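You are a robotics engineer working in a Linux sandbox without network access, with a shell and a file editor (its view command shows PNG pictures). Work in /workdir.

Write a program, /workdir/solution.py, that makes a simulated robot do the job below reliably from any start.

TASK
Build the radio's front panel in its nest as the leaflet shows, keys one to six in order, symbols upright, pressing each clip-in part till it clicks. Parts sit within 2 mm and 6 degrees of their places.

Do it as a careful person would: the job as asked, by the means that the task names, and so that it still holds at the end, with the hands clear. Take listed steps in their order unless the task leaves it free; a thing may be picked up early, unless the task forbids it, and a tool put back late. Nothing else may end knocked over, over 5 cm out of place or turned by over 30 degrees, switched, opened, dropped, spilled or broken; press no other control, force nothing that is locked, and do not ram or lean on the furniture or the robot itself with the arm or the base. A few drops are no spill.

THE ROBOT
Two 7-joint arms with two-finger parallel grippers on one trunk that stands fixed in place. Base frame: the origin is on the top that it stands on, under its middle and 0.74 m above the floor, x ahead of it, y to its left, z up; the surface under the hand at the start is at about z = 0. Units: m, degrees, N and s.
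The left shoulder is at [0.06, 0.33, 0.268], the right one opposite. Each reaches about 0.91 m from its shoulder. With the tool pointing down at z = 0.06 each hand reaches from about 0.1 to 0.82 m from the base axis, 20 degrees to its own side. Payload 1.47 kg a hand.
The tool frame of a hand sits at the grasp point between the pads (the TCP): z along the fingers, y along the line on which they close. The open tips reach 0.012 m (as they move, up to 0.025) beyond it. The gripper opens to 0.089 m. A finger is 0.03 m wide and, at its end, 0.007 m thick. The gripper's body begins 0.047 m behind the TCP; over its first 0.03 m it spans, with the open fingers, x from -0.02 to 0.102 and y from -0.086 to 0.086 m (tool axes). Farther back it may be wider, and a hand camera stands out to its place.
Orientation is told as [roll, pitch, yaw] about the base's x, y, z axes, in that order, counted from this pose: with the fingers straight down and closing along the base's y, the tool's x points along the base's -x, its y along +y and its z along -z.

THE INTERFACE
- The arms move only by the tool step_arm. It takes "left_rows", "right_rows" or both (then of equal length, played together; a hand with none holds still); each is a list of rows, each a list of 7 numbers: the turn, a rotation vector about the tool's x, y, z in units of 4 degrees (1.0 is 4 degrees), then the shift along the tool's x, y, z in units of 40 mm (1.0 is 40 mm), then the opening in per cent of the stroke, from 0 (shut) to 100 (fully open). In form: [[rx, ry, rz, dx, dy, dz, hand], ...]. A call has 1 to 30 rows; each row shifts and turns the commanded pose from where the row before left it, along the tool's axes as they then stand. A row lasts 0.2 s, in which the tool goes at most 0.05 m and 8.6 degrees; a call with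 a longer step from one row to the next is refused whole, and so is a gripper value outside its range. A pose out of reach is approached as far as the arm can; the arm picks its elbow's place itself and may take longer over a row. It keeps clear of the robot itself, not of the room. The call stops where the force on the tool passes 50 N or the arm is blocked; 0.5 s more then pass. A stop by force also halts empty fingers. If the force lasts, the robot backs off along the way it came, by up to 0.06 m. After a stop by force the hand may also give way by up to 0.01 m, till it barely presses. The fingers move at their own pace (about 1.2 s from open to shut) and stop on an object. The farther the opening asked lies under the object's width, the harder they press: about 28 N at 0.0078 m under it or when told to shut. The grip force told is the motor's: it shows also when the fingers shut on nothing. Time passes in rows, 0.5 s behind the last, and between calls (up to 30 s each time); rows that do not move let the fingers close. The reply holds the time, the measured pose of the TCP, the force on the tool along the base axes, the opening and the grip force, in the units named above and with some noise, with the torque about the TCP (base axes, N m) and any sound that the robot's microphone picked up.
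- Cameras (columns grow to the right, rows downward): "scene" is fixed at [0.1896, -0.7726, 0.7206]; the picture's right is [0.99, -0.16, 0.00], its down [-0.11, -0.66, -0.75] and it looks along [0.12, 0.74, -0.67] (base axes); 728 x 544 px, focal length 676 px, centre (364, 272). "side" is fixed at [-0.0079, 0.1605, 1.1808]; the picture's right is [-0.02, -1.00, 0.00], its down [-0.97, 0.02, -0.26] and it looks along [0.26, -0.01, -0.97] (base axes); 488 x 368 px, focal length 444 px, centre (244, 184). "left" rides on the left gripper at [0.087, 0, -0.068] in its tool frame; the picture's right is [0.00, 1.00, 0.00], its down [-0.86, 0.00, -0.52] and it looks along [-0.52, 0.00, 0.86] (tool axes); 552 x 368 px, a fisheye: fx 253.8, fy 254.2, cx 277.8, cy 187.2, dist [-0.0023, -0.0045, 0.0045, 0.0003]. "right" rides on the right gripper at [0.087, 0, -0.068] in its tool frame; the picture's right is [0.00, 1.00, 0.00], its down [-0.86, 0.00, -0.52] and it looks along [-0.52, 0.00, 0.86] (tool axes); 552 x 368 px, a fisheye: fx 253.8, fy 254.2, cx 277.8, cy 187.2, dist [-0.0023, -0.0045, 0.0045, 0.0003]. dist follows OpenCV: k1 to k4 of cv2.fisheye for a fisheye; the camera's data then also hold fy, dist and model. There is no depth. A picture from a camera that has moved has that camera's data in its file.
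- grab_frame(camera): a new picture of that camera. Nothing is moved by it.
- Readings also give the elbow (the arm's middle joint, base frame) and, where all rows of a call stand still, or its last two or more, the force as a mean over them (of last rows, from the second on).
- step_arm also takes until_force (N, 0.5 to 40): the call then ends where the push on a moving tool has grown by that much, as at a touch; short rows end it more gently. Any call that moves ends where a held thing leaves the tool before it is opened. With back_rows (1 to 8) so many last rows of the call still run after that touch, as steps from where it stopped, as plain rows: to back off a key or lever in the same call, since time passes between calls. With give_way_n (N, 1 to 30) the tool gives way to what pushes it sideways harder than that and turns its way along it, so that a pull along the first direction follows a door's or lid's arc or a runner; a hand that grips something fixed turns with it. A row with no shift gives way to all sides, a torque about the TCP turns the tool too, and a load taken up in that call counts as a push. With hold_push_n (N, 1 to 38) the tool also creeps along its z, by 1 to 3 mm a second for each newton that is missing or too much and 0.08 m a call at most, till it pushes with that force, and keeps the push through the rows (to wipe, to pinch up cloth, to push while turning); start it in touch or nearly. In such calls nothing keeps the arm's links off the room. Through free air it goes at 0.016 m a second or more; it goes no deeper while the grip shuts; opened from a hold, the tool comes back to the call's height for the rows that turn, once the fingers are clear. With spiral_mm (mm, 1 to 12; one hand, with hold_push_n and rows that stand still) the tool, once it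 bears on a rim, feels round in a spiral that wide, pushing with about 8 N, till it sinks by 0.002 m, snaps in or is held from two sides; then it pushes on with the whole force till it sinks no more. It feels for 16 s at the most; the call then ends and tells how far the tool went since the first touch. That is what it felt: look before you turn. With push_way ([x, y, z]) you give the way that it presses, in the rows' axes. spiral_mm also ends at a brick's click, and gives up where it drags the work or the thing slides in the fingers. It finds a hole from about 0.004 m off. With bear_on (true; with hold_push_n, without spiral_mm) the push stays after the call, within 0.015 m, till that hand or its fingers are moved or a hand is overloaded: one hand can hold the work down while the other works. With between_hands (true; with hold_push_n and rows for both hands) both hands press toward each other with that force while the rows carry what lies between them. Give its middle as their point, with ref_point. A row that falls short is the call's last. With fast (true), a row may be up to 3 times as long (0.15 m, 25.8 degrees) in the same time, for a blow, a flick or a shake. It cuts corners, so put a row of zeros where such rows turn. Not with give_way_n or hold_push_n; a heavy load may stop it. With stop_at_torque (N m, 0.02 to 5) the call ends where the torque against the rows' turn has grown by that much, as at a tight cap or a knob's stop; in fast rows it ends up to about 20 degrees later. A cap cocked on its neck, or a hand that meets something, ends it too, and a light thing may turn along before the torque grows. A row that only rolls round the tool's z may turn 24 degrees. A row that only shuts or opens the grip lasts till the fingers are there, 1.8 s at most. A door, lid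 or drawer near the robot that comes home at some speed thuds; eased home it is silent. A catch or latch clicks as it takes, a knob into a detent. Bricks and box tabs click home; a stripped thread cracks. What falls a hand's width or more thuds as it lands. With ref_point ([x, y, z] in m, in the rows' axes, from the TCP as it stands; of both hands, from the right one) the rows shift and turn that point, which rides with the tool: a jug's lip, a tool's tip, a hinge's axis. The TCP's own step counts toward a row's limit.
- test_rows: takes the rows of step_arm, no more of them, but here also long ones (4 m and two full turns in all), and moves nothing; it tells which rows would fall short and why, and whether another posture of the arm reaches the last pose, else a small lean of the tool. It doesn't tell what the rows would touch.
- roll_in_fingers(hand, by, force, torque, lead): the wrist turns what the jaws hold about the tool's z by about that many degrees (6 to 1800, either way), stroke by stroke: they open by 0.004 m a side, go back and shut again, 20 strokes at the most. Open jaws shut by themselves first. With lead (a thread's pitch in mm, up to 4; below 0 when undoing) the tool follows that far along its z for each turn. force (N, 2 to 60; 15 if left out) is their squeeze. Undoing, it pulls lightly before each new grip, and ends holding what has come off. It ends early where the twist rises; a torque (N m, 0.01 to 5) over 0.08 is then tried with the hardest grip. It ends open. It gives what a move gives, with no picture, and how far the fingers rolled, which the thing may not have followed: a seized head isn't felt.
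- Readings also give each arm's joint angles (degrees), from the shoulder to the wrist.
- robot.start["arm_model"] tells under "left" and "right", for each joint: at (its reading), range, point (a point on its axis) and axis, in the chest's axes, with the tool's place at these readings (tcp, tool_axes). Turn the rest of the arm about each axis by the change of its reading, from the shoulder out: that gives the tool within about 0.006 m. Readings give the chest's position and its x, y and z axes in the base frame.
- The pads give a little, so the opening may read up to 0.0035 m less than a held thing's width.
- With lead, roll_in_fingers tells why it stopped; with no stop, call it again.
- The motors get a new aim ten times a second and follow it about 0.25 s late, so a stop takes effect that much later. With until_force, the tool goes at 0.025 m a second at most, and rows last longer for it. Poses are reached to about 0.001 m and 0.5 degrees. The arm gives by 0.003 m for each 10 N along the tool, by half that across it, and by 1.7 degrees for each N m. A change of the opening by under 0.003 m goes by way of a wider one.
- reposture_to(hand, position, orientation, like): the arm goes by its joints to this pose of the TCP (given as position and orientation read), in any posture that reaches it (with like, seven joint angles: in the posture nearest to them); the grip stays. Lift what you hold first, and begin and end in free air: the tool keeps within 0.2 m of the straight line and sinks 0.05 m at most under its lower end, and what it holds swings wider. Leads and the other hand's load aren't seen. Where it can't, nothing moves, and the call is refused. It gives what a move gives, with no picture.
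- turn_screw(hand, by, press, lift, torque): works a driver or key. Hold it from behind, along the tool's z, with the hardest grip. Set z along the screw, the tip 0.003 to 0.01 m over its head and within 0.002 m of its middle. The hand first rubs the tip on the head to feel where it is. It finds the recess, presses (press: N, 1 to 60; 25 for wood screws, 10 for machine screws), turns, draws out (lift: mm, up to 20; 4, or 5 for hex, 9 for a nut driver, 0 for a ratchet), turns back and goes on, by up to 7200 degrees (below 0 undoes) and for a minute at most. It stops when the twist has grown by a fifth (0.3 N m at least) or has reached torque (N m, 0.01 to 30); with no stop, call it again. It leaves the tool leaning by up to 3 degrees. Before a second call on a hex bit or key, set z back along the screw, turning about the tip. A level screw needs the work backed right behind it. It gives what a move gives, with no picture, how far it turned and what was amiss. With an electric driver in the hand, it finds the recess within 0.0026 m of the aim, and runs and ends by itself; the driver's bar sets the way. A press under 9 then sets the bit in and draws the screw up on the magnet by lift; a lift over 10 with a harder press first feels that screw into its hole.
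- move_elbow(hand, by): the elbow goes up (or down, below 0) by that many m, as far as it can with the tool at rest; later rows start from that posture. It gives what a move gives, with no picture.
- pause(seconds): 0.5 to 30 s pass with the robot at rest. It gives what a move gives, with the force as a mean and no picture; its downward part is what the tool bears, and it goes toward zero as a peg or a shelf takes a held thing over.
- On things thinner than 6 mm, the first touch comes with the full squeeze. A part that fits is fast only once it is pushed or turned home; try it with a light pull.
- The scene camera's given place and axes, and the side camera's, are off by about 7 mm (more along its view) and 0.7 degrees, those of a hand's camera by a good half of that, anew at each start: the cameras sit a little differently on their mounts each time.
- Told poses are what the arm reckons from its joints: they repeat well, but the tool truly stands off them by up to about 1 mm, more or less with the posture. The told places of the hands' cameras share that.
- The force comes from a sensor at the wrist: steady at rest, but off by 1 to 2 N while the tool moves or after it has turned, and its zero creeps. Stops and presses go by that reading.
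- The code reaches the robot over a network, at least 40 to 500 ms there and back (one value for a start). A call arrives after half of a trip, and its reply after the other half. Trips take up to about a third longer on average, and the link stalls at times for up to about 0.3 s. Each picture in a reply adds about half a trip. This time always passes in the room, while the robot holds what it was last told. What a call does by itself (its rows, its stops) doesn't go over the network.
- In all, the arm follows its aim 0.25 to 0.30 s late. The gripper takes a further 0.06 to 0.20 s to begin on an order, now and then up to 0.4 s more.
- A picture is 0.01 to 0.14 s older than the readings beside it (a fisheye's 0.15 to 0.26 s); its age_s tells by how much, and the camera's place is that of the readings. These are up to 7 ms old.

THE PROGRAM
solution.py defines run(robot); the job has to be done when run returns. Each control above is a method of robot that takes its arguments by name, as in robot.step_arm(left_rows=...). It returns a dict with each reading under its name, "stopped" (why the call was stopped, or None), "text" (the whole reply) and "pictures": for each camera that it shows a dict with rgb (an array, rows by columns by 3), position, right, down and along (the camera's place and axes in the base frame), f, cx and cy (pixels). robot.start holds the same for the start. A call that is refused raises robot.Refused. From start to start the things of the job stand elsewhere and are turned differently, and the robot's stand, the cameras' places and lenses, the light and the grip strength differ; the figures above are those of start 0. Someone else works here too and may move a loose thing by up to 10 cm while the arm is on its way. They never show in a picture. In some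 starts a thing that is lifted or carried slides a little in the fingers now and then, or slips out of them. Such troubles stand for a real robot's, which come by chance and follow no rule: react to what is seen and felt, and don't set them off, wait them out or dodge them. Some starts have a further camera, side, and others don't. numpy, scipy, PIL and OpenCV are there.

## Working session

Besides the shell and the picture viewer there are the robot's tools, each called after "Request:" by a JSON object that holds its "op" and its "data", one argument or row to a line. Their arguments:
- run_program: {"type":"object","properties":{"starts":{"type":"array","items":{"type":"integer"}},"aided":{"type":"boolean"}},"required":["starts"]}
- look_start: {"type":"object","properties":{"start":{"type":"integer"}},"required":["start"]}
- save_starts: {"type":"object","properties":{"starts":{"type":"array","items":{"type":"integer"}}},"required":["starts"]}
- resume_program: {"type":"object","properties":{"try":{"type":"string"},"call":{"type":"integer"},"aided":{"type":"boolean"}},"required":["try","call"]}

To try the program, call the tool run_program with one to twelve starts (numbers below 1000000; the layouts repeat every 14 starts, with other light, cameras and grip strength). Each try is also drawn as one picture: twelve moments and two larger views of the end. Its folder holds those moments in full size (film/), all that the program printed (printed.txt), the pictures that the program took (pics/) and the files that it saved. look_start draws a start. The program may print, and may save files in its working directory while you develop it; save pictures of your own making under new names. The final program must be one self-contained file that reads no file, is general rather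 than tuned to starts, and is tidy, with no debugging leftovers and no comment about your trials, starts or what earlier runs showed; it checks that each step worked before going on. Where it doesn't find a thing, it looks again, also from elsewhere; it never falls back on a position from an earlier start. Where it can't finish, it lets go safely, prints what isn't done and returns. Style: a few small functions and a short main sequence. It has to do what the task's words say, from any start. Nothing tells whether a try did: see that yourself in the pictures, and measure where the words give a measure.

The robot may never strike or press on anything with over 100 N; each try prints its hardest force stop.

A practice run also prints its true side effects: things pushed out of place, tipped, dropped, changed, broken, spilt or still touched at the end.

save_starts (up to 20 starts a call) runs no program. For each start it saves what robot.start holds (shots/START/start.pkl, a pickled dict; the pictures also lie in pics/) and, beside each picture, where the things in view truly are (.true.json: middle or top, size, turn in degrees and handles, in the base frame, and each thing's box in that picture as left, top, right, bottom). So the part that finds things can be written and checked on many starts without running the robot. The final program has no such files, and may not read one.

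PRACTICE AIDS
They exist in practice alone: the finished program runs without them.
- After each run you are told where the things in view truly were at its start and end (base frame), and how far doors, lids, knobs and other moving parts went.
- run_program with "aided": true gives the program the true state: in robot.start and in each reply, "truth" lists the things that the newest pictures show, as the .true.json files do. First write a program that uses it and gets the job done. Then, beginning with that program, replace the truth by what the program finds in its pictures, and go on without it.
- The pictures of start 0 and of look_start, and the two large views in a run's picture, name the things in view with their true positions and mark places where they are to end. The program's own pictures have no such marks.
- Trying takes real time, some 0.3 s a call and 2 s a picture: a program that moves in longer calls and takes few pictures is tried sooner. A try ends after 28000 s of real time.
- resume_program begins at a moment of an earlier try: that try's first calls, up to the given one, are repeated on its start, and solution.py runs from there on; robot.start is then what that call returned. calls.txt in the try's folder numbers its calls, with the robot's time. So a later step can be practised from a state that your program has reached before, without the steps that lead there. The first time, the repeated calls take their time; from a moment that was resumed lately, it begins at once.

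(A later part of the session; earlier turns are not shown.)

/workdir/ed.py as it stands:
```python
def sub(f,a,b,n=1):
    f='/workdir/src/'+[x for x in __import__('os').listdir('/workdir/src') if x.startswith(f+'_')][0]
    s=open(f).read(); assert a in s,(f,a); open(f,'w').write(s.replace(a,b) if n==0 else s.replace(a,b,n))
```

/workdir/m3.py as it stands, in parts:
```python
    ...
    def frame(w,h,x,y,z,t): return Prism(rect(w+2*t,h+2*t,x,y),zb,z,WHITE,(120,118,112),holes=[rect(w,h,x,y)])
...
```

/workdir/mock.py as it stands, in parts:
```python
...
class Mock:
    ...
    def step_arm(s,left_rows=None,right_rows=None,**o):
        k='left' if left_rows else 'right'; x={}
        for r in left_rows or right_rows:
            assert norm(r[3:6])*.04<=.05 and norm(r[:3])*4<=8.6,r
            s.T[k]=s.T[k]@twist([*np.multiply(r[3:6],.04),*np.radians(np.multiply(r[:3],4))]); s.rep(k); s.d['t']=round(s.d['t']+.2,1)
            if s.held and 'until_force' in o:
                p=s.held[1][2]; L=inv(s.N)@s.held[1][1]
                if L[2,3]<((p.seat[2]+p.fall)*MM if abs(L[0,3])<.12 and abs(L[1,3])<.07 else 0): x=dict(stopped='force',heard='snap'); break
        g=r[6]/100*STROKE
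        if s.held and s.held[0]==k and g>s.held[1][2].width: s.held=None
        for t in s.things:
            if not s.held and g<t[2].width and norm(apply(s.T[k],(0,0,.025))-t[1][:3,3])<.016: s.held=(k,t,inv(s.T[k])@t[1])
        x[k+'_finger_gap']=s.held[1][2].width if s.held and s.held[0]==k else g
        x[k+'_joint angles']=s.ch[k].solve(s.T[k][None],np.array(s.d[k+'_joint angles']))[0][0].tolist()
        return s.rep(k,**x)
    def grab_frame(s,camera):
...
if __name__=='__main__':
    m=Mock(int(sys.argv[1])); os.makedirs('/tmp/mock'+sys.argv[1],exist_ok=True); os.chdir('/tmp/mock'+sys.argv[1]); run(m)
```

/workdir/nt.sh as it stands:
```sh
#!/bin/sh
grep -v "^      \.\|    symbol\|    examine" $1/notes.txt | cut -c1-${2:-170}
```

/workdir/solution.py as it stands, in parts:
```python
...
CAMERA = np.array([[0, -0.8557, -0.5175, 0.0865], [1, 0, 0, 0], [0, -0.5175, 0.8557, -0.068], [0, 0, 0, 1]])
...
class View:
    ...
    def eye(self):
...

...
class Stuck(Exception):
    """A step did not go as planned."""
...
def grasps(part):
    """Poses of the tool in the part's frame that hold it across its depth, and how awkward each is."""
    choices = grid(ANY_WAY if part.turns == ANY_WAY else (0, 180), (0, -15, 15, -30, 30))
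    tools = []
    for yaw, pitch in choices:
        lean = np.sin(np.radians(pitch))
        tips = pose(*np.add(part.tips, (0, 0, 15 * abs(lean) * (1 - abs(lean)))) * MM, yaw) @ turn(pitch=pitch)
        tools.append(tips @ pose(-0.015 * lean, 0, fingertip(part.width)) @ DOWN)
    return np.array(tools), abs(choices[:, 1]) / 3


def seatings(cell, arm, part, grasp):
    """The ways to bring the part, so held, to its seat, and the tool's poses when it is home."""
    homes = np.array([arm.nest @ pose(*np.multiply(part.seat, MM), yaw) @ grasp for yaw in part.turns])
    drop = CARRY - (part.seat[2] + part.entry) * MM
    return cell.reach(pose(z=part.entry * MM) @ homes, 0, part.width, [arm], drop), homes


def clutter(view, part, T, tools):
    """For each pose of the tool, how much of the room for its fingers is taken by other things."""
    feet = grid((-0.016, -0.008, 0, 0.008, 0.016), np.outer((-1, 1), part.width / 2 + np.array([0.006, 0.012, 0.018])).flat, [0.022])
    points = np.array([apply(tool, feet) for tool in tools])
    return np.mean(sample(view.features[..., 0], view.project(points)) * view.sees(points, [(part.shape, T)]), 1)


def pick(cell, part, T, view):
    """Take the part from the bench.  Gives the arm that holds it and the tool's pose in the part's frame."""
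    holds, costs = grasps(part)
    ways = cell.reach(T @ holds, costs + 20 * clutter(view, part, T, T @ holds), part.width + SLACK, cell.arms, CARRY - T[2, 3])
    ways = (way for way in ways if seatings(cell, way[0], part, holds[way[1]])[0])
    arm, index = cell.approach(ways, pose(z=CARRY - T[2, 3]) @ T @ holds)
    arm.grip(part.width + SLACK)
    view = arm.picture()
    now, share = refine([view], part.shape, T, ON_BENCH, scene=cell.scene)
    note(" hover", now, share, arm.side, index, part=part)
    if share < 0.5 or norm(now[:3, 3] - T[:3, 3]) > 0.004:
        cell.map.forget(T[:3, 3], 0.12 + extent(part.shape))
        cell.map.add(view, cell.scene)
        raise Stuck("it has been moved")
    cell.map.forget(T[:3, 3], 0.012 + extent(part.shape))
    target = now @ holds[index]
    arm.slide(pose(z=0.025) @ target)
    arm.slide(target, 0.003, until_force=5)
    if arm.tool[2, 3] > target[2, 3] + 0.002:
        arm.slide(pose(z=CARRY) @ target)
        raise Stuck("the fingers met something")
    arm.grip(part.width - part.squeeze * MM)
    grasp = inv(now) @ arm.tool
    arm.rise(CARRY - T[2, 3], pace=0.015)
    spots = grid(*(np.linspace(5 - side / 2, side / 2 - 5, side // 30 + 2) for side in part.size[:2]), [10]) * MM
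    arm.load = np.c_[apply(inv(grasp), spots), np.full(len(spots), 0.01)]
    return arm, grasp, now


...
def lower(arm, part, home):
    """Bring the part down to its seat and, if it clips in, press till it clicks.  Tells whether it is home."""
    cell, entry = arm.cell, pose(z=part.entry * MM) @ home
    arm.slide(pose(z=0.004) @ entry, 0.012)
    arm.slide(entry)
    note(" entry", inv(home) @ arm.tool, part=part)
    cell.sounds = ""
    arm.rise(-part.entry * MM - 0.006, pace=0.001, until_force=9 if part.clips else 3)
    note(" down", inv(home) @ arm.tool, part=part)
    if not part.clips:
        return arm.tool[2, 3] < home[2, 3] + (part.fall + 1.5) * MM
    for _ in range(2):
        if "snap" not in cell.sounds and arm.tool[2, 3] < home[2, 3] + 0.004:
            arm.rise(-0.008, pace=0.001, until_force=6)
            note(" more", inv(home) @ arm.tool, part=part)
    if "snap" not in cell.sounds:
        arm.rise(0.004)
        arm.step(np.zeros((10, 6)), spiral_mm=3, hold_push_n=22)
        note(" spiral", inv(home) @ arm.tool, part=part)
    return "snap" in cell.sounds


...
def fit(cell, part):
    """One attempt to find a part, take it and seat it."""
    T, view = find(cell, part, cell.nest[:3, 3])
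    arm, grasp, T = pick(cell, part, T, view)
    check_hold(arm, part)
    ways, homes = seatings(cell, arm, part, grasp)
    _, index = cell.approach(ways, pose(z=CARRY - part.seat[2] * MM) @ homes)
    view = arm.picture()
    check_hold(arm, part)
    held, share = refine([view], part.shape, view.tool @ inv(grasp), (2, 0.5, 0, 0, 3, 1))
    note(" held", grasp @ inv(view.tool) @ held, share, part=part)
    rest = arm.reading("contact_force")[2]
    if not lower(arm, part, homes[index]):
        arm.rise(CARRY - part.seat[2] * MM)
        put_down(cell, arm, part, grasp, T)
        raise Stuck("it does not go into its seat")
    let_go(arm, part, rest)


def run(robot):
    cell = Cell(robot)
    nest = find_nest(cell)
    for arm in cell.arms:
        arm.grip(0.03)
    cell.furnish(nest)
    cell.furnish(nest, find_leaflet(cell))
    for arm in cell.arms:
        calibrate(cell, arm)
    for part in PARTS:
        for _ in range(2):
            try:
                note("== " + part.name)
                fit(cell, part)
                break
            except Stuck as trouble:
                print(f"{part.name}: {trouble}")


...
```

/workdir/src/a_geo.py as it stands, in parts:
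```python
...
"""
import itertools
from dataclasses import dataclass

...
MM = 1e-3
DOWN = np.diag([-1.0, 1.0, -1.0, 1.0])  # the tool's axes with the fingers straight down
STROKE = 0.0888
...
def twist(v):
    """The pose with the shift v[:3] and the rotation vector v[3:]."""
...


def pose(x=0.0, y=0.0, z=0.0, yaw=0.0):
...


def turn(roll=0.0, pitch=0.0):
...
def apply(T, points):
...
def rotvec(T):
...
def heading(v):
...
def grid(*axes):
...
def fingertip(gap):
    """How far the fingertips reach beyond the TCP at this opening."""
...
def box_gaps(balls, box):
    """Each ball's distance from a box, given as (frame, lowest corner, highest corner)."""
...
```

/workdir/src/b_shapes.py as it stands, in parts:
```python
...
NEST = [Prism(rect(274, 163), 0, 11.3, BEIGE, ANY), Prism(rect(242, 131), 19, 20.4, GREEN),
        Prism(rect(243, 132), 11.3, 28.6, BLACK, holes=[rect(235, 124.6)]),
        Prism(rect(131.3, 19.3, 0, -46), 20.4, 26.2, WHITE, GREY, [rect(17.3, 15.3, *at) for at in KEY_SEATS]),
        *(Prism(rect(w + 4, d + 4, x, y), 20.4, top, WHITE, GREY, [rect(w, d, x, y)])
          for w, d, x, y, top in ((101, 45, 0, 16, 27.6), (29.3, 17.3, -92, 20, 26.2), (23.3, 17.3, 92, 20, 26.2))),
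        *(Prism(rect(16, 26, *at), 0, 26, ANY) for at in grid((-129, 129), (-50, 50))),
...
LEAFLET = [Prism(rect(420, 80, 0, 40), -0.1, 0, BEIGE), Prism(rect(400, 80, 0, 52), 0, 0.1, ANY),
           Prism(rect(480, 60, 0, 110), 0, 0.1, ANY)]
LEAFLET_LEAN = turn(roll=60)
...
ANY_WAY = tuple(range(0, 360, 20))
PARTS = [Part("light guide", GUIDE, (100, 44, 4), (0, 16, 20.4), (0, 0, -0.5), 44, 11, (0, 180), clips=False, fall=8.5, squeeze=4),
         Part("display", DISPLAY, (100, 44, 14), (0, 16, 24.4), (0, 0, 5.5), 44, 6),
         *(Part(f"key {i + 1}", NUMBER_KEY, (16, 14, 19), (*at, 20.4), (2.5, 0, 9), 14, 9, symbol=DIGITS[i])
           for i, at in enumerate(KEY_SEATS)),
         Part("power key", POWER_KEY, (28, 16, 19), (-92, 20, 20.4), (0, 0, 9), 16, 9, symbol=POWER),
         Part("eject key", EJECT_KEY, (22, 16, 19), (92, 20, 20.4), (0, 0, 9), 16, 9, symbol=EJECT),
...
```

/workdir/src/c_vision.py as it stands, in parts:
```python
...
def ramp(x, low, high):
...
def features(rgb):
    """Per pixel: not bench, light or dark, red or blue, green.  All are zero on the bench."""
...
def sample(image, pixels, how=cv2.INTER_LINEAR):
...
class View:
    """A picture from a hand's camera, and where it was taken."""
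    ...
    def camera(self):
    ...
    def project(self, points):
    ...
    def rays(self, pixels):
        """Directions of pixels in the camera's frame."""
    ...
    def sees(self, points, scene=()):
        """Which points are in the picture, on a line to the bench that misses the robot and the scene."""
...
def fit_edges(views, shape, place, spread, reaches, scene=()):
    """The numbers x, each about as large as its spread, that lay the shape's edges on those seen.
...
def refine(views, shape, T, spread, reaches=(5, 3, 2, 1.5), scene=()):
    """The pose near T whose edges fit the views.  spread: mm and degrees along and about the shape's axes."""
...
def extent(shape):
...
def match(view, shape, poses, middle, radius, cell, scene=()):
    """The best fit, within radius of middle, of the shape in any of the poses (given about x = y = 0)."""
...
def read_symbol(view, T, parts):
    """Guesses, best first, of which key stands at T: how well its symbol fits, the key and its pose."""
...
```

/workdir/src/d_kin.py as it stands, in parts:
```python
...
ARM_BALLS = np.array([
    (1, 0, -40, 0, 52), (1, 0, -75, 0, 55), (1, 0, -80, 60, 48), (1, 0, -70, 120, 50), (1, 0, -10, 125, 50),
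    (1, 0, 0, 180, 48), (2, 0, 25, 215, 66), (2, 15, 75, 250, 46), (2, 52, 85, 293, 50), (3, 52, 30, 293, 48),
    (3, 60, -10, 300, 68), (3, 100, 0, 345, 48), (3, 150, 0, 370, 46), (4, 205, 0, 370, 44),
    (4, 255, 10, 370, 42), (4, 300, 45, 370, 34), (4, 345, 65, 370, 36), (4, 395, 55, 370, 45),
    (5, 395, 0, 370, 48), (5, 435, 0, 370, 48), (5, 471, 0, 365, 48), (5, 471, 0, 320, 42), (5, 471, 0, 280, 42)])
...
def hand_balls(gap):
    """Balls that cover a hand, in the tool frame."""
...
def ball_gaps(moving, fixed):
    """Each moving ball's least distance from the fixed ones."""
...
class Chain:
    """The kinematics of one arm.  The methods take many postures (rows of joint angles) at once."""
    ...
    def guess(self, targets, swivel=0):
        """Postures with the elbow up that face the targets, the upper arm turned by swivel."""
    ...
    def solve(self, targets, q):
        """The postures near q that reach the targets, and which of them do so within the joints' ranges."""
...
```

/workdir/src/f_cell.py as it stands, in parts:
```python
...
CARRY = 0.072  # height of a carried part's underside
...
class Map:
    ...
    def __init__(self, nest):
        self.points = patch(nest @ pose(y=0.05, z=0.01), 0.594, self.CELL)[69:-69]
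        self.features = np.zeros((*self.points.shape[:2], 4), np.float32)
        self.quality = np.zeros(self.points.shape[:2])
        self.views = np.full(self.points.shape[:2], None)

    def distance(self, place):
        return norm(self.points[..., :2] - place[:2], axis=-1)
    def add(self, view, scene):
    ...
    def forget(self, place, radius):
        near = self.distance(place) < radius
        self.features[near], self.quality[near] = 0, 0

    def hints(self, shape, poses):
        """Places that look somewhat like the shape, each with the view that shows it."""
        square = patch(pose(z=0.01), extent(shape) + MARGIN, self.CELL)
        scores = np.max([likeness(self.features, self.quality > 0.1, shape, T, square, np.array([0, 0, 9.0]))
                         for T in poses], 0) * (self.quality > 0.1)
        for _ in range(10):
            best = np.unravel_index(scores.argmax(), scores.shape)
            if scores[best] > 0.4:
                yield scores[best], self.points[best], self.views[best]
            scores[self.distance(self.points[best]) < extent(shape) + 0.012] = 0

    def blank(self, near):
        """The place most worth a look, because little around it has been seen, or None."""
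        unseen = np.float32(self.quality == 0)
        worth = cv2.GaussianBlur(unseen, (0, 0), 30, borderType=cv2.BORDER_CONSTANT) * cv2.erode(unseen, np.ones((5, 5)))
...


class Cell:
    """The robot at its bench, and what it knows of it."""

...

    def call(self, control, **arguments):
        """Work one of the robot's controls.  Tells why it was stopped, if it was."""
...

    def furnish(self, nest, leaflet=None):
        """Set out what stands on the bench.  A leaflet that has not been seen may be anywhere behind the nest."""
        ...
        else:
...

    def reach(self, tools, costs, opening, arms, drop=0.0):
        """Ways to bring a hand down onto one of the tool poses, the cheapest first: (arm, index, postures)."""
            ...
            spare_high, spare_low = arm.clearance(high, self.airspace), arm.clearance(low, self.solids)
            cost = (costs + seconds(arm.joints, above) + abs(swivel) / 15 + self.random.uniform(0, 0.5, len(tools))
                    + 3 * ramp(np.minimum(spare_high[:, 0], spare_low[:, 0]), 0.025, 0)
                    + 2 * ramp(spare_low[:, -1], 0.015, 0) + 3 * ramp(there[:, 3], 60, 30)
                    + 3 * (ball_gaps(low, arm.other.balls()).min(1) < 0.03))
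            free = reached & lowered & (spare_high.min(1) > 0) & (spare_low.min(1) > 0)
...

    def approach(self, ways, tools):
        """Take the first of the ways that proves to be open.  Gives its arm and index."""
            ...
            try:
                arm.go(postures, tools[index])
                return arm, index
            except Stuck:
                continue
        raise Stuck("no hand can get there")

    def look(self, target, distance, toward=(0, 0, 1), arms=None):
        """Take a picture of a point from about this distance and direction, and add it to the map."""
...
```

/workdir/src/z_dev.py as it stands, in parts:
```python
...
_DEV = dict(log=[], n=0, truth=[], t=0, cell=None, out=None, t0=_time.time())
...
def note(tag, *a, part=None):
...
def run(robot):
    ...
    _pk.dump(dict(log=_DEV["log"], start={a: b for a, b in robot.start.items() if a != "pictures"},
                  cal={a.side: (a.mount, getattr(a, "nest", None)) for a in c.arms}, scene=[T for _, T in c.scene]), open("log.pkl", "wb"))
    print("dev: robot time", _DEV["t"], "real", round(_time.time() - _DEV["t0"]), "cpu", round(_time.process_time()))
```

View /workdir/v/a.png

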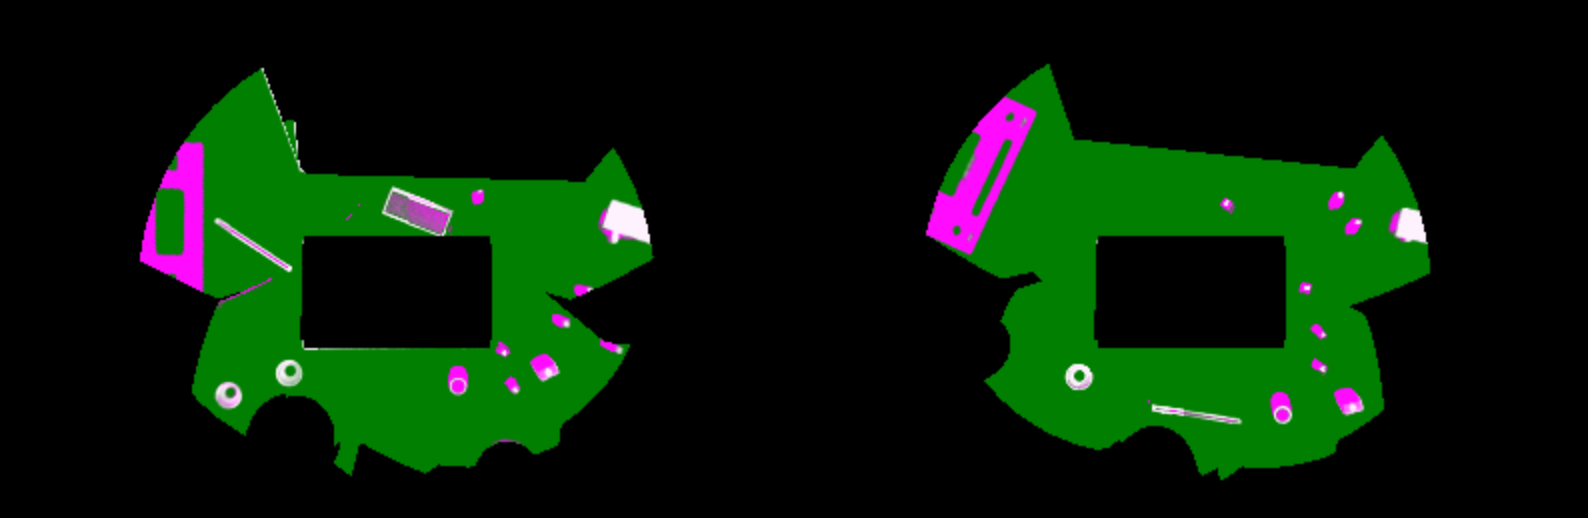

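```bash
cd /workdir && cp -r src /tmp/src_old && cat > src/e_arm.py <<'E'
# ---------------------------------------------------------------- moving

class Trouble(Exception):
    """A step did not go as planned."""


class NoWay(Trouble):
    """An arm can't get to where it is wanted."""


def seconds(a, b):
    """About how long an arm takes from one posture to another."""
    return norm((a - b) * [1, 1, 1, 1, 1, 1, 0.7], axis=-1) / 50


class Arm:
    """One arm: its readings, the room around it, and its moves."""

    def __init__(self, cell, side):
        self.cell, self.side = cell, side
        self.chain = Chain(cell.state, side)
        self.aim, self.opening = self.tool, self.gap  # what it was last told
        self.mount, self.nest, self.load, self.refused = CAMERA, None, [], []
        places = grid(range(-150, 151, 30), (0.22, 0.35, 0.5), (0.13, 0.25, 0.38))
        around = np.array([pose(*self.chain.shoulder[:2], z, azimuth * self.chain.outward) @ pose(radius, yaw=180) @ DOWN
                           for azimuth, radius, z in places])
        q, reached = self.chain.solve(around, self.chain.guess(around))
        self.stations, self.berths = q[reached], q[reached & (places[:, 0] >= -60)]

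    def reading(self, name):
        return self.cell.state[f"{self.side}_{name}"]

    @property
    def tool(self):
        turned = Rotation.from_euler("xyz", self.reading("orientation"), degrees=True)
        return twist([*self.reading("position"), *turned.as_rotvec()]) @ DOWN

    @property
    def gap(self):
        return self.reading("finger_gap")

    @property
    def joints(self):
        return np.array(self.reading("joint angles"))

    @property
    def other(self):
        return next(arm for arm in self.cell.arms if arm is not self)

    def call(self, control, **arguments):
        """Work one of the robot's controls.  Tells why it was stopped, if it was."""
        reply = self.cell.state = getattr(self.cell.robot, control)(**arguments)
        self.cell.sounds += str(reply.get("heard") or "")
        stopped = reply["stopped"] or ""
        if len(self.load) and (self.gap < self.opening + 0.0008 or "left the tool" in stopped):
            self.aim, self.load = self.tool, []
            self.cell.map.forget(self.tool[:3, 3], 0.2)
            raise Trouble("it is not in the fingers")
        return stopped

    def balls(self, q=None):
        return self.chain.balls(self.joints if q is None else q, np.vstack([hand_balls(self.gap), *self.load]))

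    def clearance(self, balls, boxes, *others):
        """Per posture, the room to spare: to the rest of the robot, then to each box."""
        upper, lower = balls[:, :6, None], balls[:, None, 15:]
        itself = (norm(upper[..., :3] - lower[..., :3], axis=-1) - upper[..., 3] - lower[..., 3]).min((1, 2))
        body = [itself, ball_gaps(balls[:, 5:], self.cell.stand).min(1), *(ball_gaps(balls, o).min(1) for o in others)]
        return np.transpose([np.min(body, 0) - 0.014, *(box_gaps(balls, box).min(1) for box in boxes)])

    def waypoints(self, goal):
        """Postures that may lie on the way to goal: over the straight line, and all round the shoulder."""
        q = np.linspace(self.joints, goal, 5)
        line = self.chain.poses(q)
        line[:, :3, 3] = np.linspace(line[0, :3, 3], line[-1, :3, 3], 5)
        q, reached = self.chain.solve(np.vstack([pose(z=z) @ line for z in (0.01, 0.04, 0.12)]), np.tile(q, (3, 1)))
        return np.vstack([q[reached], *(np.c_[self.stations[:, :6], np.full(len(self.stations), roll)]
                                        for roll in (self.joints[6], goal[6]))])

    def route(self, goal):
        """The quickest chain of postures to goal that keeps clear of everything and of hops that were refused."""
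        def room(q):
            return self.clearance(self.balls(q), self.cell.airspace, other)

        @functools.cache
        def passable(i, j):
            a, b = nodes[[i, j]]
            q = np.linspace(a, b, int(abs(b - a).max() / 2) + 3)
            path, spare = self.chain.poses(q)[:, :3, 3], room(q)
            return ((spare > np.minimum(spare[0], 0) - 0.003).all()
                    and norm(path - np.linspace(path[0], path[-1], len(q)), axis=1).max() < 0.14
                    and path[:, 2].min() > path[[0, -1], 2].min() - 0.04
                    and all(seconds(a, c) + seconds(b, d) > 0.1 for c, d in self.refused))

        other, between = self.other.balls(), self.waypoints(goal)
        nodes = np.vstack([self.joints, goal, between[room(between).min(1) > 0]])
        cost = 1 + seconds(nodes[:, None], nodes)
        for _ in range(600 if room(goal).min() > -0.003 else 0):
            time, onward = dijkstra(cost, indices=1, return_predecessors=True)
            if time[0] == np.inf:
                break
            chain = [0]
            while chain[-1] != 1:
                chain.append(onward[chain[-1]])
            blocked = [hop for hop in zip(chain, chain[1:]) if not passable(*hop)]
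            if not blocked:
                return nodes[chain[1:]]
            for i, j in blocked:
                cost[i, j] = cost[j, i] = np.inf
        note("no route", self.side, self.joints, goal, room(goal).min())
        raise NoWay

    def travel(self, goal, tool):
        """Go through free air to a posture, and there to exactly this pose of the tool."""
        for _ in range(3):
            route = self.route(goal)
            try:
                for q, T in zip(route, [*self.chain.poses(route)[:-1], tool]):
                    angles = Rotation.from_matrix((T @ DOWN)[:3, :3]).as_euler("xyz", degrees=True)
                    stopped = self.call("reposture_to", hand=self.side, position=T[:3, 3].tolist(),
                                        orientation=angles.tolist(), like=q.tolist())
                    self.aim = self.tool if stopped else T
                    if stopped:
                        raise Trouble(f"the {self.side} arm was stopped on its way")
                return
            except self.cell.robot.Refused:
                self.refused.append((self.joints, q))
        raise NoWay

    def give_way(self, needed):
        """Park where these balls have room, unless they have it already."""
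        q = np.vstack([self.berths + np.eye(7)[6] * roll for roll in (-120, 0, 120)])
        q = np.vstack([self.joints, q[self.clearance(self.balls(q), self.cell.airspace, self.other.balls()).min(1) > 0.02]])
        crowding = np.exp(-np.maximum(ball_gaps(self.balls(q), needed), 0) / 0.02).sum(1)
        ranks = np.argsort(30 * crowding + seconds(q, q[0]) + 2 * (np.arange(len(q)) > 0))
        for best in itertools.takewhile(bool, ranks[:4]):
            with suppress(NoWay):
                return self.travel(q[best], self.chain.poses(q[best])[0])

    def go(self, postures, tool):
        """Travel to the first of the postures, with the other arm out of the way of them all."""
        self.other.give_way(self.balls(np.vstack([np.linspace(self.joints, postures[0], 4)[1:-1], postures])))
        if self.clearance(self.balls(postures), [], self.other.balls()).min() < 0:
            note("crowded", self.side, postures[0])
            raise NoWay
        self.travel(postures[0], tool)

    def step(self, rows, **options):
        percent = min(100.0, 100 * self.opening / STROKE)
        return self.call("step_arm", **{f"{self.side}_rows": [[*map(float, row), percent] for row in rows]}, **options)

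    def slide(self, target, pace=0.02, **options):
        """Move the tool straight to a pose, by pace in each row.  Tells why it stopped early, if it did."""
        change = inv(self.aim) @ target
        spin, shift = rotvec(change), change[:3, 3]
        count = min(30, 1 + int(max(norm(shift) / pace, norm(spin) / 0.12)))
        stopped = self.step([np.r_[np.degrees(spin) / 4, Rotation.from_rotvec(-spin * i / count).apply(shift) / 0.04] / count
                             for i in range(count)], **options)
        self.aim = self.tool if stopped else target
        return stopped

    def rise(self, height):
        self.slide(pose(z=height) @ self.aim, 0.014)

    def push(self, depth, force, pace=0.001):
        """Go down by depth at most, till the tool meets this force.  Tells whether it met it."""
        start = self.aim
        stopped = self.slide(pose(z=-depth) @ start, pace, until_force=force)
        if "row's line" in stopped:
            self.aim = pose(z=self.tool[2, 3] - start[2, 3]) @ start
        return bool(stopped)

    def rub(self, rows, **options):
        """Play rows in which the tool finds its own height, and go on from where it ends."""
        self.step(rows, **options)
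        self.aim = pose(*self.tool[:3, 3] - self.aim[:3, 3]) @ self.aim

    def grip(self, opening):
        self.opening = float(opening)
        self.step(np.zeros((1, 6)))

    def picture(self):
        self.call("pause", seconds=0.5)
        picture = self.cell.robot.grab_frame(camera=self.side)["pictures"][self.side]
        body = np.vstack([self.cell.stand, self.balls()[0, :len(ARM_BALLS)], *self.other.balls()])
        return View(picture, self.tool, self.mount, self.gap, body)


E
python3 - <<'E'
from ed import sub
sub('a','import itertools\nfrom dataclasses','import functools\nimport itertools\nfrom contextlib import suppress\nfrom dataclasses')
sub('f','''        self.views = np.full(self.points.shape[:2], None)
''','''        self.views = np.full(self.points.shape[:2], None)
        self.focus = nest[:3, 3]
''')
sub('f','''        self.features[near], self.quality[near] = 0, 0
''','''        self.features[near], self.quality[near], self.focus = 0, 0, place

    def dismiss(self, place):
        """Count a place as looked for, even if no picture shows it."""
        self.quality[(self.distance(place) < 0.05) & (self.quality == 0)] = 0.01
''')
sub('f','''            if scores[best] > 0.4:
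                yield scores[best], self.points[best], self.views[best]''','''            if scores[best] > 0.5:
                yield self.points[best], self.views[best]''')
s=open('src/f_cell.py').read()
a=s.index('    def blank(self, near):'); b=s.index('class Cell:')
s=s[:a]+'''    def blank(self):
        """How much around the place that is most worth a look is unseen, from 0 to 1, and that place."""
        unseen = np.float32(self.quality == 0)
        worth = cv2.GaussianBlur(unseen, (0, 0), 30, borderType=cv2.BORDER_CONSTANT) * cv2.erode(unseen, np.ones((5, 5)))
        best = np.unravel_index((worth / (0.15 + self.distance(self.focus))).argmax(), worth.shape)
        return worth[best], self.points[best]


'''+s[b:]
a=s.index('    def call(self, control'); b=s.index('    def furnish(')
s=s[:a]+s[b:]
s=s.replace('''            try:
                arm.go(postures, tools[index])
                return arm, index
            except Stuck:
                continue
        raise Stuck("no hand can get there")''','''            with suppress(NoWay):
                arm.go(postures, tools[index])
                return arm, index
        raise NoWay("no hand can get there")''')
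s=s.replace('''            cost = (costs + seconds(arm.joints, above) + abs(swivel) / 15 + self.random.uniform(0, 0.5, len(tools))
                    + 3 * ramp(np.minimum(spare_high[:, 0], spare_low[:, 0]), 0.025, 0)
''','''            cost = (costs + seconds(arm.joints, above) + abs(swivel) / 15 + self.random.uniform(0, 0.5, len(tools))
                    + 4 * ramp(np.minimum(spare_high[:, 0], spare_low[:, 0]), 0.035, 0)
                    + sum(5 * (abs(above - q)[:, :4].max(1) < 6) for _, q in arm.refused)
''')
open('src/f_cell.py','w').write(s)
E
cat > src/g_find.py <<'E'
# ---------------------------------------------------------------- finding things

ON_BENCH, FREE = (3, 3, 0, 0, 0, 8), (3, 3, 4, 6, 6, 6)  # how a found pose may still be off: mm and degrees


def spot_nest(view):
    """The nest's pose, found by its green board, and how well it fits the picture."""
    green = cv2.morphologyEx(np.uint8(view.features[..., 3] > 0.5), cv2.MORPH_CLOSE, np.ones((7, 7)))
    _, _, stats, centres = cv2.connectedComponentsWithStats(green)
    fits = [(None, 0)]
    for i in 1 + np.argsort(-stats[1:, cv2.CC_STAT_AREA])[:2]:
        ray = view.camera[:3, :3] @ view.rays(centres[i])
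        if ray[2] < -0.3 and stats[i, cv2.CC_STAT_AREA] > 500:
            middle = view.eye + ray * (0.022 - view.eye[2]) / ray[2]
            fits.append(match(view, NEST, [pose(yaw=yaw) for yaw in range(0, 360, 6)], middle, 0.08, 0.004))
    return max(fits, key=lambda fit: fit[1])


def find_nest(cell):
    """Look for the nest from where the hands are, then from higher up and with the cameras turned."""
    for yaw in (0, -40, 80, 40, -160):
        for arm in cell.arms if yaw else ():
            arm.slide(pose(-0.02, 0, 0.03) @ arm.tool @ pose(yaw=yaw), until_force=8)
        views = [arm.picture() for arm in cell.arms]
        (nest, score), view = max(zip(map(spot_nest, views), views), key=lambda fit: fit[0][1])
        note("nest", nest, score)
        if score > 0.79:
            return max((refine([view], NEST, nest @ pose(yaw=yaw), (10, 10, 0, 0, 0, 5), (6, 4, 3, 2))
                        for yaw in (0, 180)), key=lambda fit: fit[1])[0]
    raise Trouble("the nest is not to be seen")


def calibrate(cell, arm):
    """Find, from four sides, both where the nest is for this arm and how its camera sits on the hand."""
    def nest(x):
        return cell.nest @ twist([x[0], x[1], 0, 0, 0, x[2]])

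    views = []
    for distance in (0.19, 0.24):
        views += [cell.look(apply(cell.nest, (0.06 * x, 0, 0.025)), distance, cell.nest[:3, :3] @ (x, y, 5), [arm])
                  for x, y in ((1, 1), (-1, 1), (-1, -1), (1, -1))]
        x, share = fit_edges(views, NEST, lambda x: [inv(view.camera @ twist(x[3:])) @ nest(x) for view in views],
                             np.array([0.01, 0.01, 0.05, 0.004, 0.004, 0.004, 0.009, 0.009, 0.009]), (10, 6, 3, 2, 1.5))
        note("calibrate " + arm.side, nest(x), x[3:] * 1000, share)
        if share > 0.6:
            arm.nest, arm.mount = nest(x), arm.mount @ twist(x[3:])
            return
    raise Trouble("the nest does not look as it should")


def find_leaflet(cell):
    """The pose of the leaflet's face, by its lower edge, or None."""
    poses = [pose(yaw=heading(cell.nest[:3, 0]) + yaw) @ LEAFLET_LEAN for yaw in np.arange(-21, 22, 1.5)]
    for x in (0, -0.15, 0.15):
        foot = apply(cell.nest, (x, 0.22, 0))
        leaflet, score = match(cell.look(foot, 0.4, cell.nest[:3, :3] @ (0, -0.55, 1)), LEAFLET, poses, foot, 0.2, 0.004)
        note("leaflet", inv(cell.nest) @ leaflet, score)
        if score > 0.8:
            return leaflet
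    return None


def glance(cell, view, part, at):
    """The pose near this place at which the view looks most like the part, and how much so, from 0 to 1."""
    size = extent(part.shape)
    fineness = np.clip(size / 25, 0.001, 0.004)
    return match(view, part.shape, part.poses(fineness), at, 0.012 + 0.15 * size, fineness, cell.scene)


def locate(cell, view, part, T):
    """The exact pose near T, and the share of the part's edges that are found there."""
    return max((refine([view], part.shape, T @ pose(yaw=yaw), ON_BENCH, scene=cell.scene) for yaw in (0, 180)),
               key=lambda fit: fit[1])


def read_key(view, part, T):
    """How well this key's symbol fits the key at T, how well any other does, and its pose."""
    guesses = read_symbol(view, T, [key for key in PARTS if key.shape is part.shape])
    mine = next(guess for guess in guesses if guess[1] is part)
    return mine[0], next(guess[0] for guess in guesses if guess is not mine), mine[2]


def best_guess(cell, part, visited):
    """How well the pictures so far show the part where it most likely is, and that place."""
    guesses = [(0, None)]
    for at, view in cell.map.hints(part.shape, part.poses(0.005)):
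        T, score = glance(cell, view, part, at)
        if part.symbol and score > 0.5:
            mine, rival, _ = read_key(view, part, locate(cell, view, part, T)[0])
            note("    symbol", mine, rival)
            legible = ramp(max(mine, rival), 0.5, 0.85)
            score += legible * (0.1 + np.clip(4 * (mine - rival), -0.4, 0.3))
        note("    examine", T, score)
        if all(norm(T[:2, 3] - place[:2]) > 0.012 for place in visited):
            guesses.append((score, apply(T, (0, 0, part.size[2] / 2 * MM))))
        if guesses[-1][0] > (1.1 if part.symbol else 0.85):
            break
    return max(guesses, key=lambda guess: guess[0])


def inspect(cell, part, at):
    """Look closely at a place.  Gives the part's pose there and the view, or None."""
    cell.map.forget(at, extent(part.shape) + 0.005)
    view = cell.look(at, 0.12 + 0.6 * extent(part.shape))
    T, score = glance(cell, view, part, at)
    T, share = locate(cell, view, part, T)
    mine, rival, T = read_key(view, part, T) if part.symbol else (1, 0, T)
    note(" close", T, score, share, mine, rival, part=part)
    if 2 * score + share > (1.7 if part.symbol else 2.2) and mine > max(0.78, rival + 0.015):
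        return T, view
    return None


def find(cell, part):
    """The part's pose, and the close view that shows it."""
    visited = []
    for _ in range(25):
        (score, at), (unseen, blank) = best_guess(cell, part, visited), cell.map.blank()
        note(" guess", score, at, unseen, blank)
        with suppress(NoWay):
            if score > 0.55 + min(0.4 * unseen, 0.2) or (at is not None and not unseen):
                visited.append(at)
                if found := inspect(cell, part, at):
                    return found
            elif unseen:
                cell.map.dismiss(blank)
                cell.look(blank, 0.33)
            else:
                break
    cell.map.forget(cell.nest[:3, 3], np.inf)
    raise Trouble("it is not to be seen")


E
cat > src/h_job.py <<'E'
# ---------------------------------------------------------------- the job

SLACK = 0.01  # the fingers open this much wider than a part


def grasps(part):
    """Poses of the tool in the part's frame that hold it across its depth, and how awkward each is."""
    choices = grid(ANY_WAY if part.turns == ANY_WAY else (0, 180), (0, -15, 15, -30, 30))
    tools = []
    for yaw, pitch in choices:
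        lean = np.sin(np.radians(pitch))
        tips = pose(*np.add(part.tips, (0, 0, 15 * abs(lean) * (1 - abs(lean)))) * MM, yaw) @ turn(pitch=pitch)
        tools.append(tips @ pose(-0.015 * lean, 0, fingertip(part.width)) @ DOWN)
    return np.array(tools), abs(choices[:, 1]) / 2


def seatings(cell, arm, part, grasp):
    """The ways to bring the part, so held, to its seat, and the tool's poses when it is home."""
    homes = np.array([arm.nest @ pose(*np.multiply(part.seat, MM), yaw) @ grasp for yaw in part.turns])
    drop = CARRY - (part.seat[2] + part.entry) * MM
    return cell.reach(pose(z=part.entry * MM) @ homes, 0, part.width, [arm], drop), homes


def clutter(view, part, T, tools):
    """For each pose of the tool, how much of the room for its fingers is taken by other things."""
    feet = grid((-0.016, -0.008, 0, 0.008, 0.016), np.outer((-1, 1), part.width / 2 + np.array([0.006, 0.012, 0.018])).flat, [0.022])
    points = np.array([apply(tool, feet) for tool in tools])
    return np.mean(sample(view.features[..., 0], view.project(points)) * view.sees(points, [(part.shape, T)]), 1)


def pick(cell, part, T, view):
    """Take the part from the bench.  Gives the arm that holds it and the tool's pose in the part's frame."""
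    holds, costs = grasps(part)
    ways = cell.reach(pose(z=0.002) @ T @ holds, costs + 20 * clutter(view, part, T, T @ holds), part.width + SLACK, cell.arms, CARRY - T[2, 3])
    ways = (way for way in ways if seatings(cell, way[0], part, holds[way[1]])[0])
    arm, index = cell.approach(ways, pose(z=CARRY - T[2, 3]) @ T @ holds)
    arm.grip(part.width + SLACK)
    view = arm.picture()
    now, share = refine([view], part.shape, T, ON_BENCH, scene=cell.scene)
    note(" hover", now, share, arm.side, index, part=part)
    if share < 0.5 or norm(now[:3, 3] - T[:3, 3]) > 0.004:
        cell.map.forget(T[:3, 3], 0.12 + extent(part.shape))
        cell.map.add(view, cell.scene)
        raise Trouble("it has been moved")
    target = now @ holds[index]
    arm.slide(pose(z=0.025) @ target)
    arm.push(0.025, 4, 0.003)
    if arm.tool[2, 3] > target[2, 3] + 0.002:
        arm.rise(CARRY)
        raise Trouble("the fingers met something")
    arm.grip(part.width - part.squeeze * MM)
    cell.map.forget(T[:3, 3], 0.012 + extent(part.shape))
    grasp = inv(now) @ arm.tool
    grasp[:3, 3] -= grasp[:3, 1] * (grasp[:3, 1] @ (grasp[:3, 3] - holds[index][:3, 3]))  # the fingers centre it
    spots = grid(*(np.linspace(5 - side / 2, side / 2 - 5, side // 30 + 2) for side in part.size[:2]), [10]) * MM
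    arm.load = np.c_[apply(inv(grasp), spots), np.full(len(spots), 0.01)]
    arm.rise(CARRY - T[2, 3])
    return arm, grasp, now


def let_go(arm, part):
    """Open the fingers a little and draw them away upward."""
    arm.load = []
    arm.grip(part.width + 0.0036)
    arm.rise(CARRY + 0.028 - arm.tool[2, 3])


def press_home(arm, home):
    """Press ever harder on a part that is nearly home, till it clicks.  Tells whether it did."""
    for force in (15, 21, 28):
        if "snap" not in arm.cell.sounds and arm.tool[2, 3] < home[2, 3] + 0.0045:
            arm.push(0.016, force)
            note(" more", inv(home) @ arm.tool, force, arm.cell.sounds)
    return "snap" in arm.cell.sounds


def lower(arm, part, home):
    """Bring the part down to its seat and, if it clips in, press till it clicks.  Tells whether it is home."""
    entry = pose(z=part.entry * MM) @ home
    arm.slide(pose(z=0.004) @ entry, 0.012)
    arm.slide(entry)
    arm.cell.sounds = ""
    arm.push(part.entry * MM + 0.006, 9 if part.clips else 3)
    note(" down", (arm.tool - home)[:3, 3] * 1000, arm.cell.sounds, part=part)
    if not part.clips:
        return arm.tool[2, 3] < home[2, 3] + (part.fall + 1.5) * MM
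    if not press_home(arm, home):
        arm.rub(np.zeros((10, 6)), spiral_mm=3, hold_push_n=12)
        note(" spiral", (arm.tool - home)[:3, 3] * 1000, arm.cell.sounds, part=part)
    return press_home(arm, home)


def settle(arm, part, home):
    """Feel whether a part that was let fall lies flat in its seat; if not, rub it about till it does."""
    level = apply(arm.nest, (0, 0, (part.seat[2] + part.size[2]) * MM))[2] + fingertip(0)
    arm.grip(0)
    for size in (0.004, 0.006, 0.008, 0):
        arm.slide(pose(z=level + 0.016 - home[2, 3]) @ home, 0.012)
        arm.push(0.02, 3)
        note(" feel", arm.tool[2, 3] - level, part=part)
        if arm.tool[2, 3] < level + 0.001 or not size:
            break
        corners = size * np.array([(0, 0), (0, 1), (0, -1), (0, 0), (1, 0), (-1, 0), (0, 0)])
        arm.rub([(0, 0, 0, *leg / 0.16, 0) for leg in np.diff(corners, axis=0) for _ in range(4)], hold_push_n=4)
    seated = abs(arm.tool[2, 3] - level) < 0.002
    arm.rise(CARRY + 0.028 - arm.tool[2, 3])
    if not seated:
        raise Trouble("it does not lie in its seat")


def put_down(cell, arm, part, grasp, T):
    tools = np.array([T @ grasp])
    cell.approach(cell.reach(pose(z=0.004) @ tools, 0, part.width, [arm], CARRY), pose(z=CARRY) @ tools)
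    arm.slide(pose(z=0.02) @ tools[0])
    arm.push(0.025, 3, 0.0015)
    let_go(arm, part)


def fit(cell, part):
    """One attempt to find a part, take it and seat it."""
    T, view = find(cell, part)
    arm, grasp, T = pick(cell, part, T, view)
    ways, homes = seatings(cell, arm, part, grasp)
    try:
        _, index = cell.approach(ways, pose(z=CARRY - part.seat[2] * MM) @ homes)
        view = arm.picture()
        held, share = refine([view], part.shape, view.tool @ inv(grasp), (2, 0.5, 0, 0, 0, 1))
        note(" held", grasp @ inv(view.tool) @ held, share, "exp", view.tool @ inv(grasp) @ pose(z=part.size[2] / 2 * MM), part=part)
        _DEV.setdefault("grasps", {})[_DEV["n"]] = (part.name, grasp)
        if not lower(arm, part, homes[index]):
            arm.slide(pose(z=CARRY - part.seat[2] * MM) @ homes[index], 0.012)
            raise Trouble("it does not go into its seat")
        let_go(arm, part)
    finally:
        if len(arm.load):
            put_down(cell, arm, part, grasp, T)
    if part.fall:
        settle(arm, part, homes[index])


def set_up(cell):
    nest = find_nest(cell)
    cell.furnish(nest)
    for arm in cell.arms:
        arm.grip(0.03)
    for arm in cell.arms:
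        calibrate(cell, arm)
    cell.furnish(cell.arms[0].nest, find_leaflet(cell))


def run(robot):
    cell = Cell(robot)
    set_up(cell)
    for part in PARTS:
        for _ in range(3):
            try:
                note("== " + part.name)
                fit(cell, part)
                note(" done", cell.sounds, part=part)
                break
            except Trouble as trouble:
                note("TROUBLE", trouble, part=part)
                print(f"{part.name}: {trouble}")
        else:
            return


E
sed -i 's/cal={a.side/grasps=_DEV.get("grasps"), cal={a.side/' src/z_dev.py
sed -i "s/x=dict(stopped='force',heard='snap')/x=dict(stopped=\"row's line\",heard='snap')/" mock.py
python3 - <<'E'
s=open('/workdir/mock.py').read()
s=s.replace("        g=r[6]/100*STROKE\n","            if not s.held and 'until_force' in o and r[6]==0 and s.T[k][2,3]<.0489: x=dict(stopped=\"row's line\"); break\n        g=r[6]/100*STROKE\n")
s=s.replace("os.chdir('/tmp/mock'+sys.argv[1]); run(m)","os.chdir('/tmp/mock'+sys.argv[1])\n    import cProfile,pstats; cProfile.run('run(m)','prof'); pstats.Stats('prof',stream=open('prof.txt','w')).sort_stats('cumtime').print_stats('workdir',40)")
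open('/workdir/mock.py','w').write(s)
E
export OMP_NUM_THREADS=1 OPENBLAS_NUM_THREADS=1; (timeout 550 python3 mock.py 0 & timeout 550 python3 mock.py 1; wait)
```

```text
light guide: it does not lie in its seat
light guide: it is not to be seen
light guide: it is not in the fingers
dev: robot time 221.1 real 355 cpu 353
light guide: it does not lie in its seat
light guide: it is not to be seen
light guide: it is not to be seen
dev: robot time 217.0 real 389 cpu 385
```

```bash
cd /workdir && ./nt.sh /tmp/mock0 150 | head -32; sed -n 8,36p /tmp/mock0/prof.txt | cut -c1-120
```

```text
1s #4 nest <287.9 170.4 0.0 | 0.0 0.0 -90.0> 0.911
15s #18 calibrate left <287.0 170.0 0.0 | 0.0 0.0 -90.0> [-0.06  0.09  0.1   0.69  0.28 -0.21] 0.986
32s #33 calibrate right <287.0 170.1 0.0 | 0.0 0.0 -90.0> [ 0.05 -0.01  0.06  0.17 -0.28  0.8 ] 0.986
35s #36 leaflet <32.0 264.0 0.0 | 60.0 0.0 0.0> 0.939
35s #36 == light guide 
35s #36  guess 0 None 0.764 [0.15 0.17 0.01]
42s #41  guess 0.617 [0.11 0.42 0.  ] 0.866 [0.41 0.44 0.01]
49s #46  guess 0.733 [0.41 0.14 0.01] 0.882 [ 0.48 -0.18  0.01]
52s #49  guess 0.984 [ 0.39 -0.19  0.01] 0.699 [0.07 0.58 0.01]
54s #52  close <390.0 -192.0 10.0 | 0.0 0.0 72.0> 0.985 0.985 1 0
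58s #56  hover <390.0 -192.0 10.0 | 0.0 0.0 72.0> 0.987 right 5
63s #63  held <0.0 -0.0 0.0 | 0.0 0.0 0.0> 0.794 exp <303.0 170.0 74.0 | 0.0 0.0 90.0>
65s #66  down [0.   0.   8.17] snap
67s #71  feel 0.015
72s #74  feel 0.015
77s #77  feel 0.015
83s #80  feel 0.015
83s #81 TROUBLE it does not lie in its seat
83s #81 == light guide 
83s #81  guess 0.733 [0.41 0.14 0.01] 0.255 [ 0.39 -0.19  0.01]
87s #84  close <423.7 135.7 10.0 | 0.0 0.0 91.3> 0.686 0.112 1 0
87s #84  guess 0.812 [0.46 0.1  0.01] 0.707 [0.08 0.6  0.01]
88s #87  close <478.0 87.4 0.0 | 0.0 0.0 90.8> 0.635 0.030 1 0
88s #87  guess 0.853 [0.5  0.05 0.01] 0.709 [0.08 0.6  0.01]
90s #90  close <514.4 32.1 0.0 | 0.0 0.0 31.2> 0.637 0.064 1 0
90s #90  guess 0.861 [ 0.51 -0.01  0.01] 0.713 [0.07 0.6  0.01]
92s #93  close <518.0 -32.6 0.0 | 0.0 0.0 16.1> 0.689 0.038 1 0
92s #93  guess 0.862 [ 0.5  -0.07  0.01] 0.568 [ 0.05 -0.28  0.01]
94s #96  close <494.3 -96.0 10.0 | 0.0 0.0 92.4> 0.635 0.026 1 0
94s #96  guess 0.860 [ 0.48 -0.14  0.01] 0.567 [ 0.05 -0.29  0.01]
95s #99  close <480.1 -158.0 10.0 | 0.0 0.0 92.4> 0.635 0.026 1 0
95s #99  guess 0.860 [ 0.47 -0.2   0.01] 0.568 [ 0.05 -0.29  0.01]

   ncalls  tottime  percall  cumtime  percall filename:lineno(function)
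        1    0.000    0.000  355.002  355.002 /workdir/src/z_dev.py:67(run)
        1    0.000    0.000  355.000  355.000 /workdir/src/h_job.py:151(run)
        3    0.000    0.000  338.296  112.765 /workdir/src/h_job.py:119(fit)
        3    0.002    0.001  336.142  112.047 /workdir/src/g_find.py:114(find)
    21887    7.634    0.000  272.629    0.012 /workdir/src/c_vision.py:171(likeness)
       49    0.007    0.000  243.239    4.964 /workdir/src/g_find.py:83(best_guess)
    43774    0.709    0.000  228.638    0.005 /workdir/src/c_vision.py:179(correlate)
      208    0.913    0.004  189.164    0.909 /workdir/src/c_vision.py:188(match)
      205    0.020    0.000  184.576    0.900 /workdir/src/g_find.py:63(glance)
      217    0.272    0.001   90.926    0.419 /workdir/src/f_cell.py:44(hints)
       37    0.002    0.000   74.597    2.016 /workdir/src/g_find.py:101(inspect)
       58    0.243    0.004   66.684    1.150 /workdir/src/f_cell.py:112(look)
       63    0.127    0.002   36.546    0.580 /workdir/src/f_cell.py:87(reach)
    23647    4.270    0.000   21.815    0.001 /workdir/src/b_shapes.py:54(trace)
      870    2.760    0.003   21.462    0.025 /workdir/src/d_kin.py:83(solve)
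       63    0.003    0.000   20.727    0.329 /workdir/src/e_arm.py:182(picture)
     1405    0.931    0.001   17.801    0.013 /workdir/src/e_arm.py:64(clearance)
      235    0.021    0.000   17.312    0.074 /workdir/src/z_dev.py:39(f)
       63    0.757    0.012   16.849    0.267 /workdir/mock.py:44(grab_frame)
        1    0.000    0.000   16.666   16.666 /workdir/src/h_job.py:141(set_up)
    40099    3.037    0.000   14.062    0.000 /workdir/src/b_shapes.py:37(cast)
    14155    0.036    0.000   11.167    0.001 /workdir/src/e_arm.py:69(<genexpr>)
    43228    7.375    0.000   11.015    0.000 /workdir/src/b_shapes.py:39(span)
    12750    2.213    0.000   10.915    0.001 /workdir/src/a_geo.py:67(box_gaps)
        2    0.000    0.000    9.114    4.557 /workdir/src/g_find.py:33(calibrate)
       61    0.002    0.000    8.765    0.144 /workdir/src/f_cell.py:104(approach)
       61    0.003    0.000    8.705    0.143 /workdir/src/e_arm.py:140(go)
```

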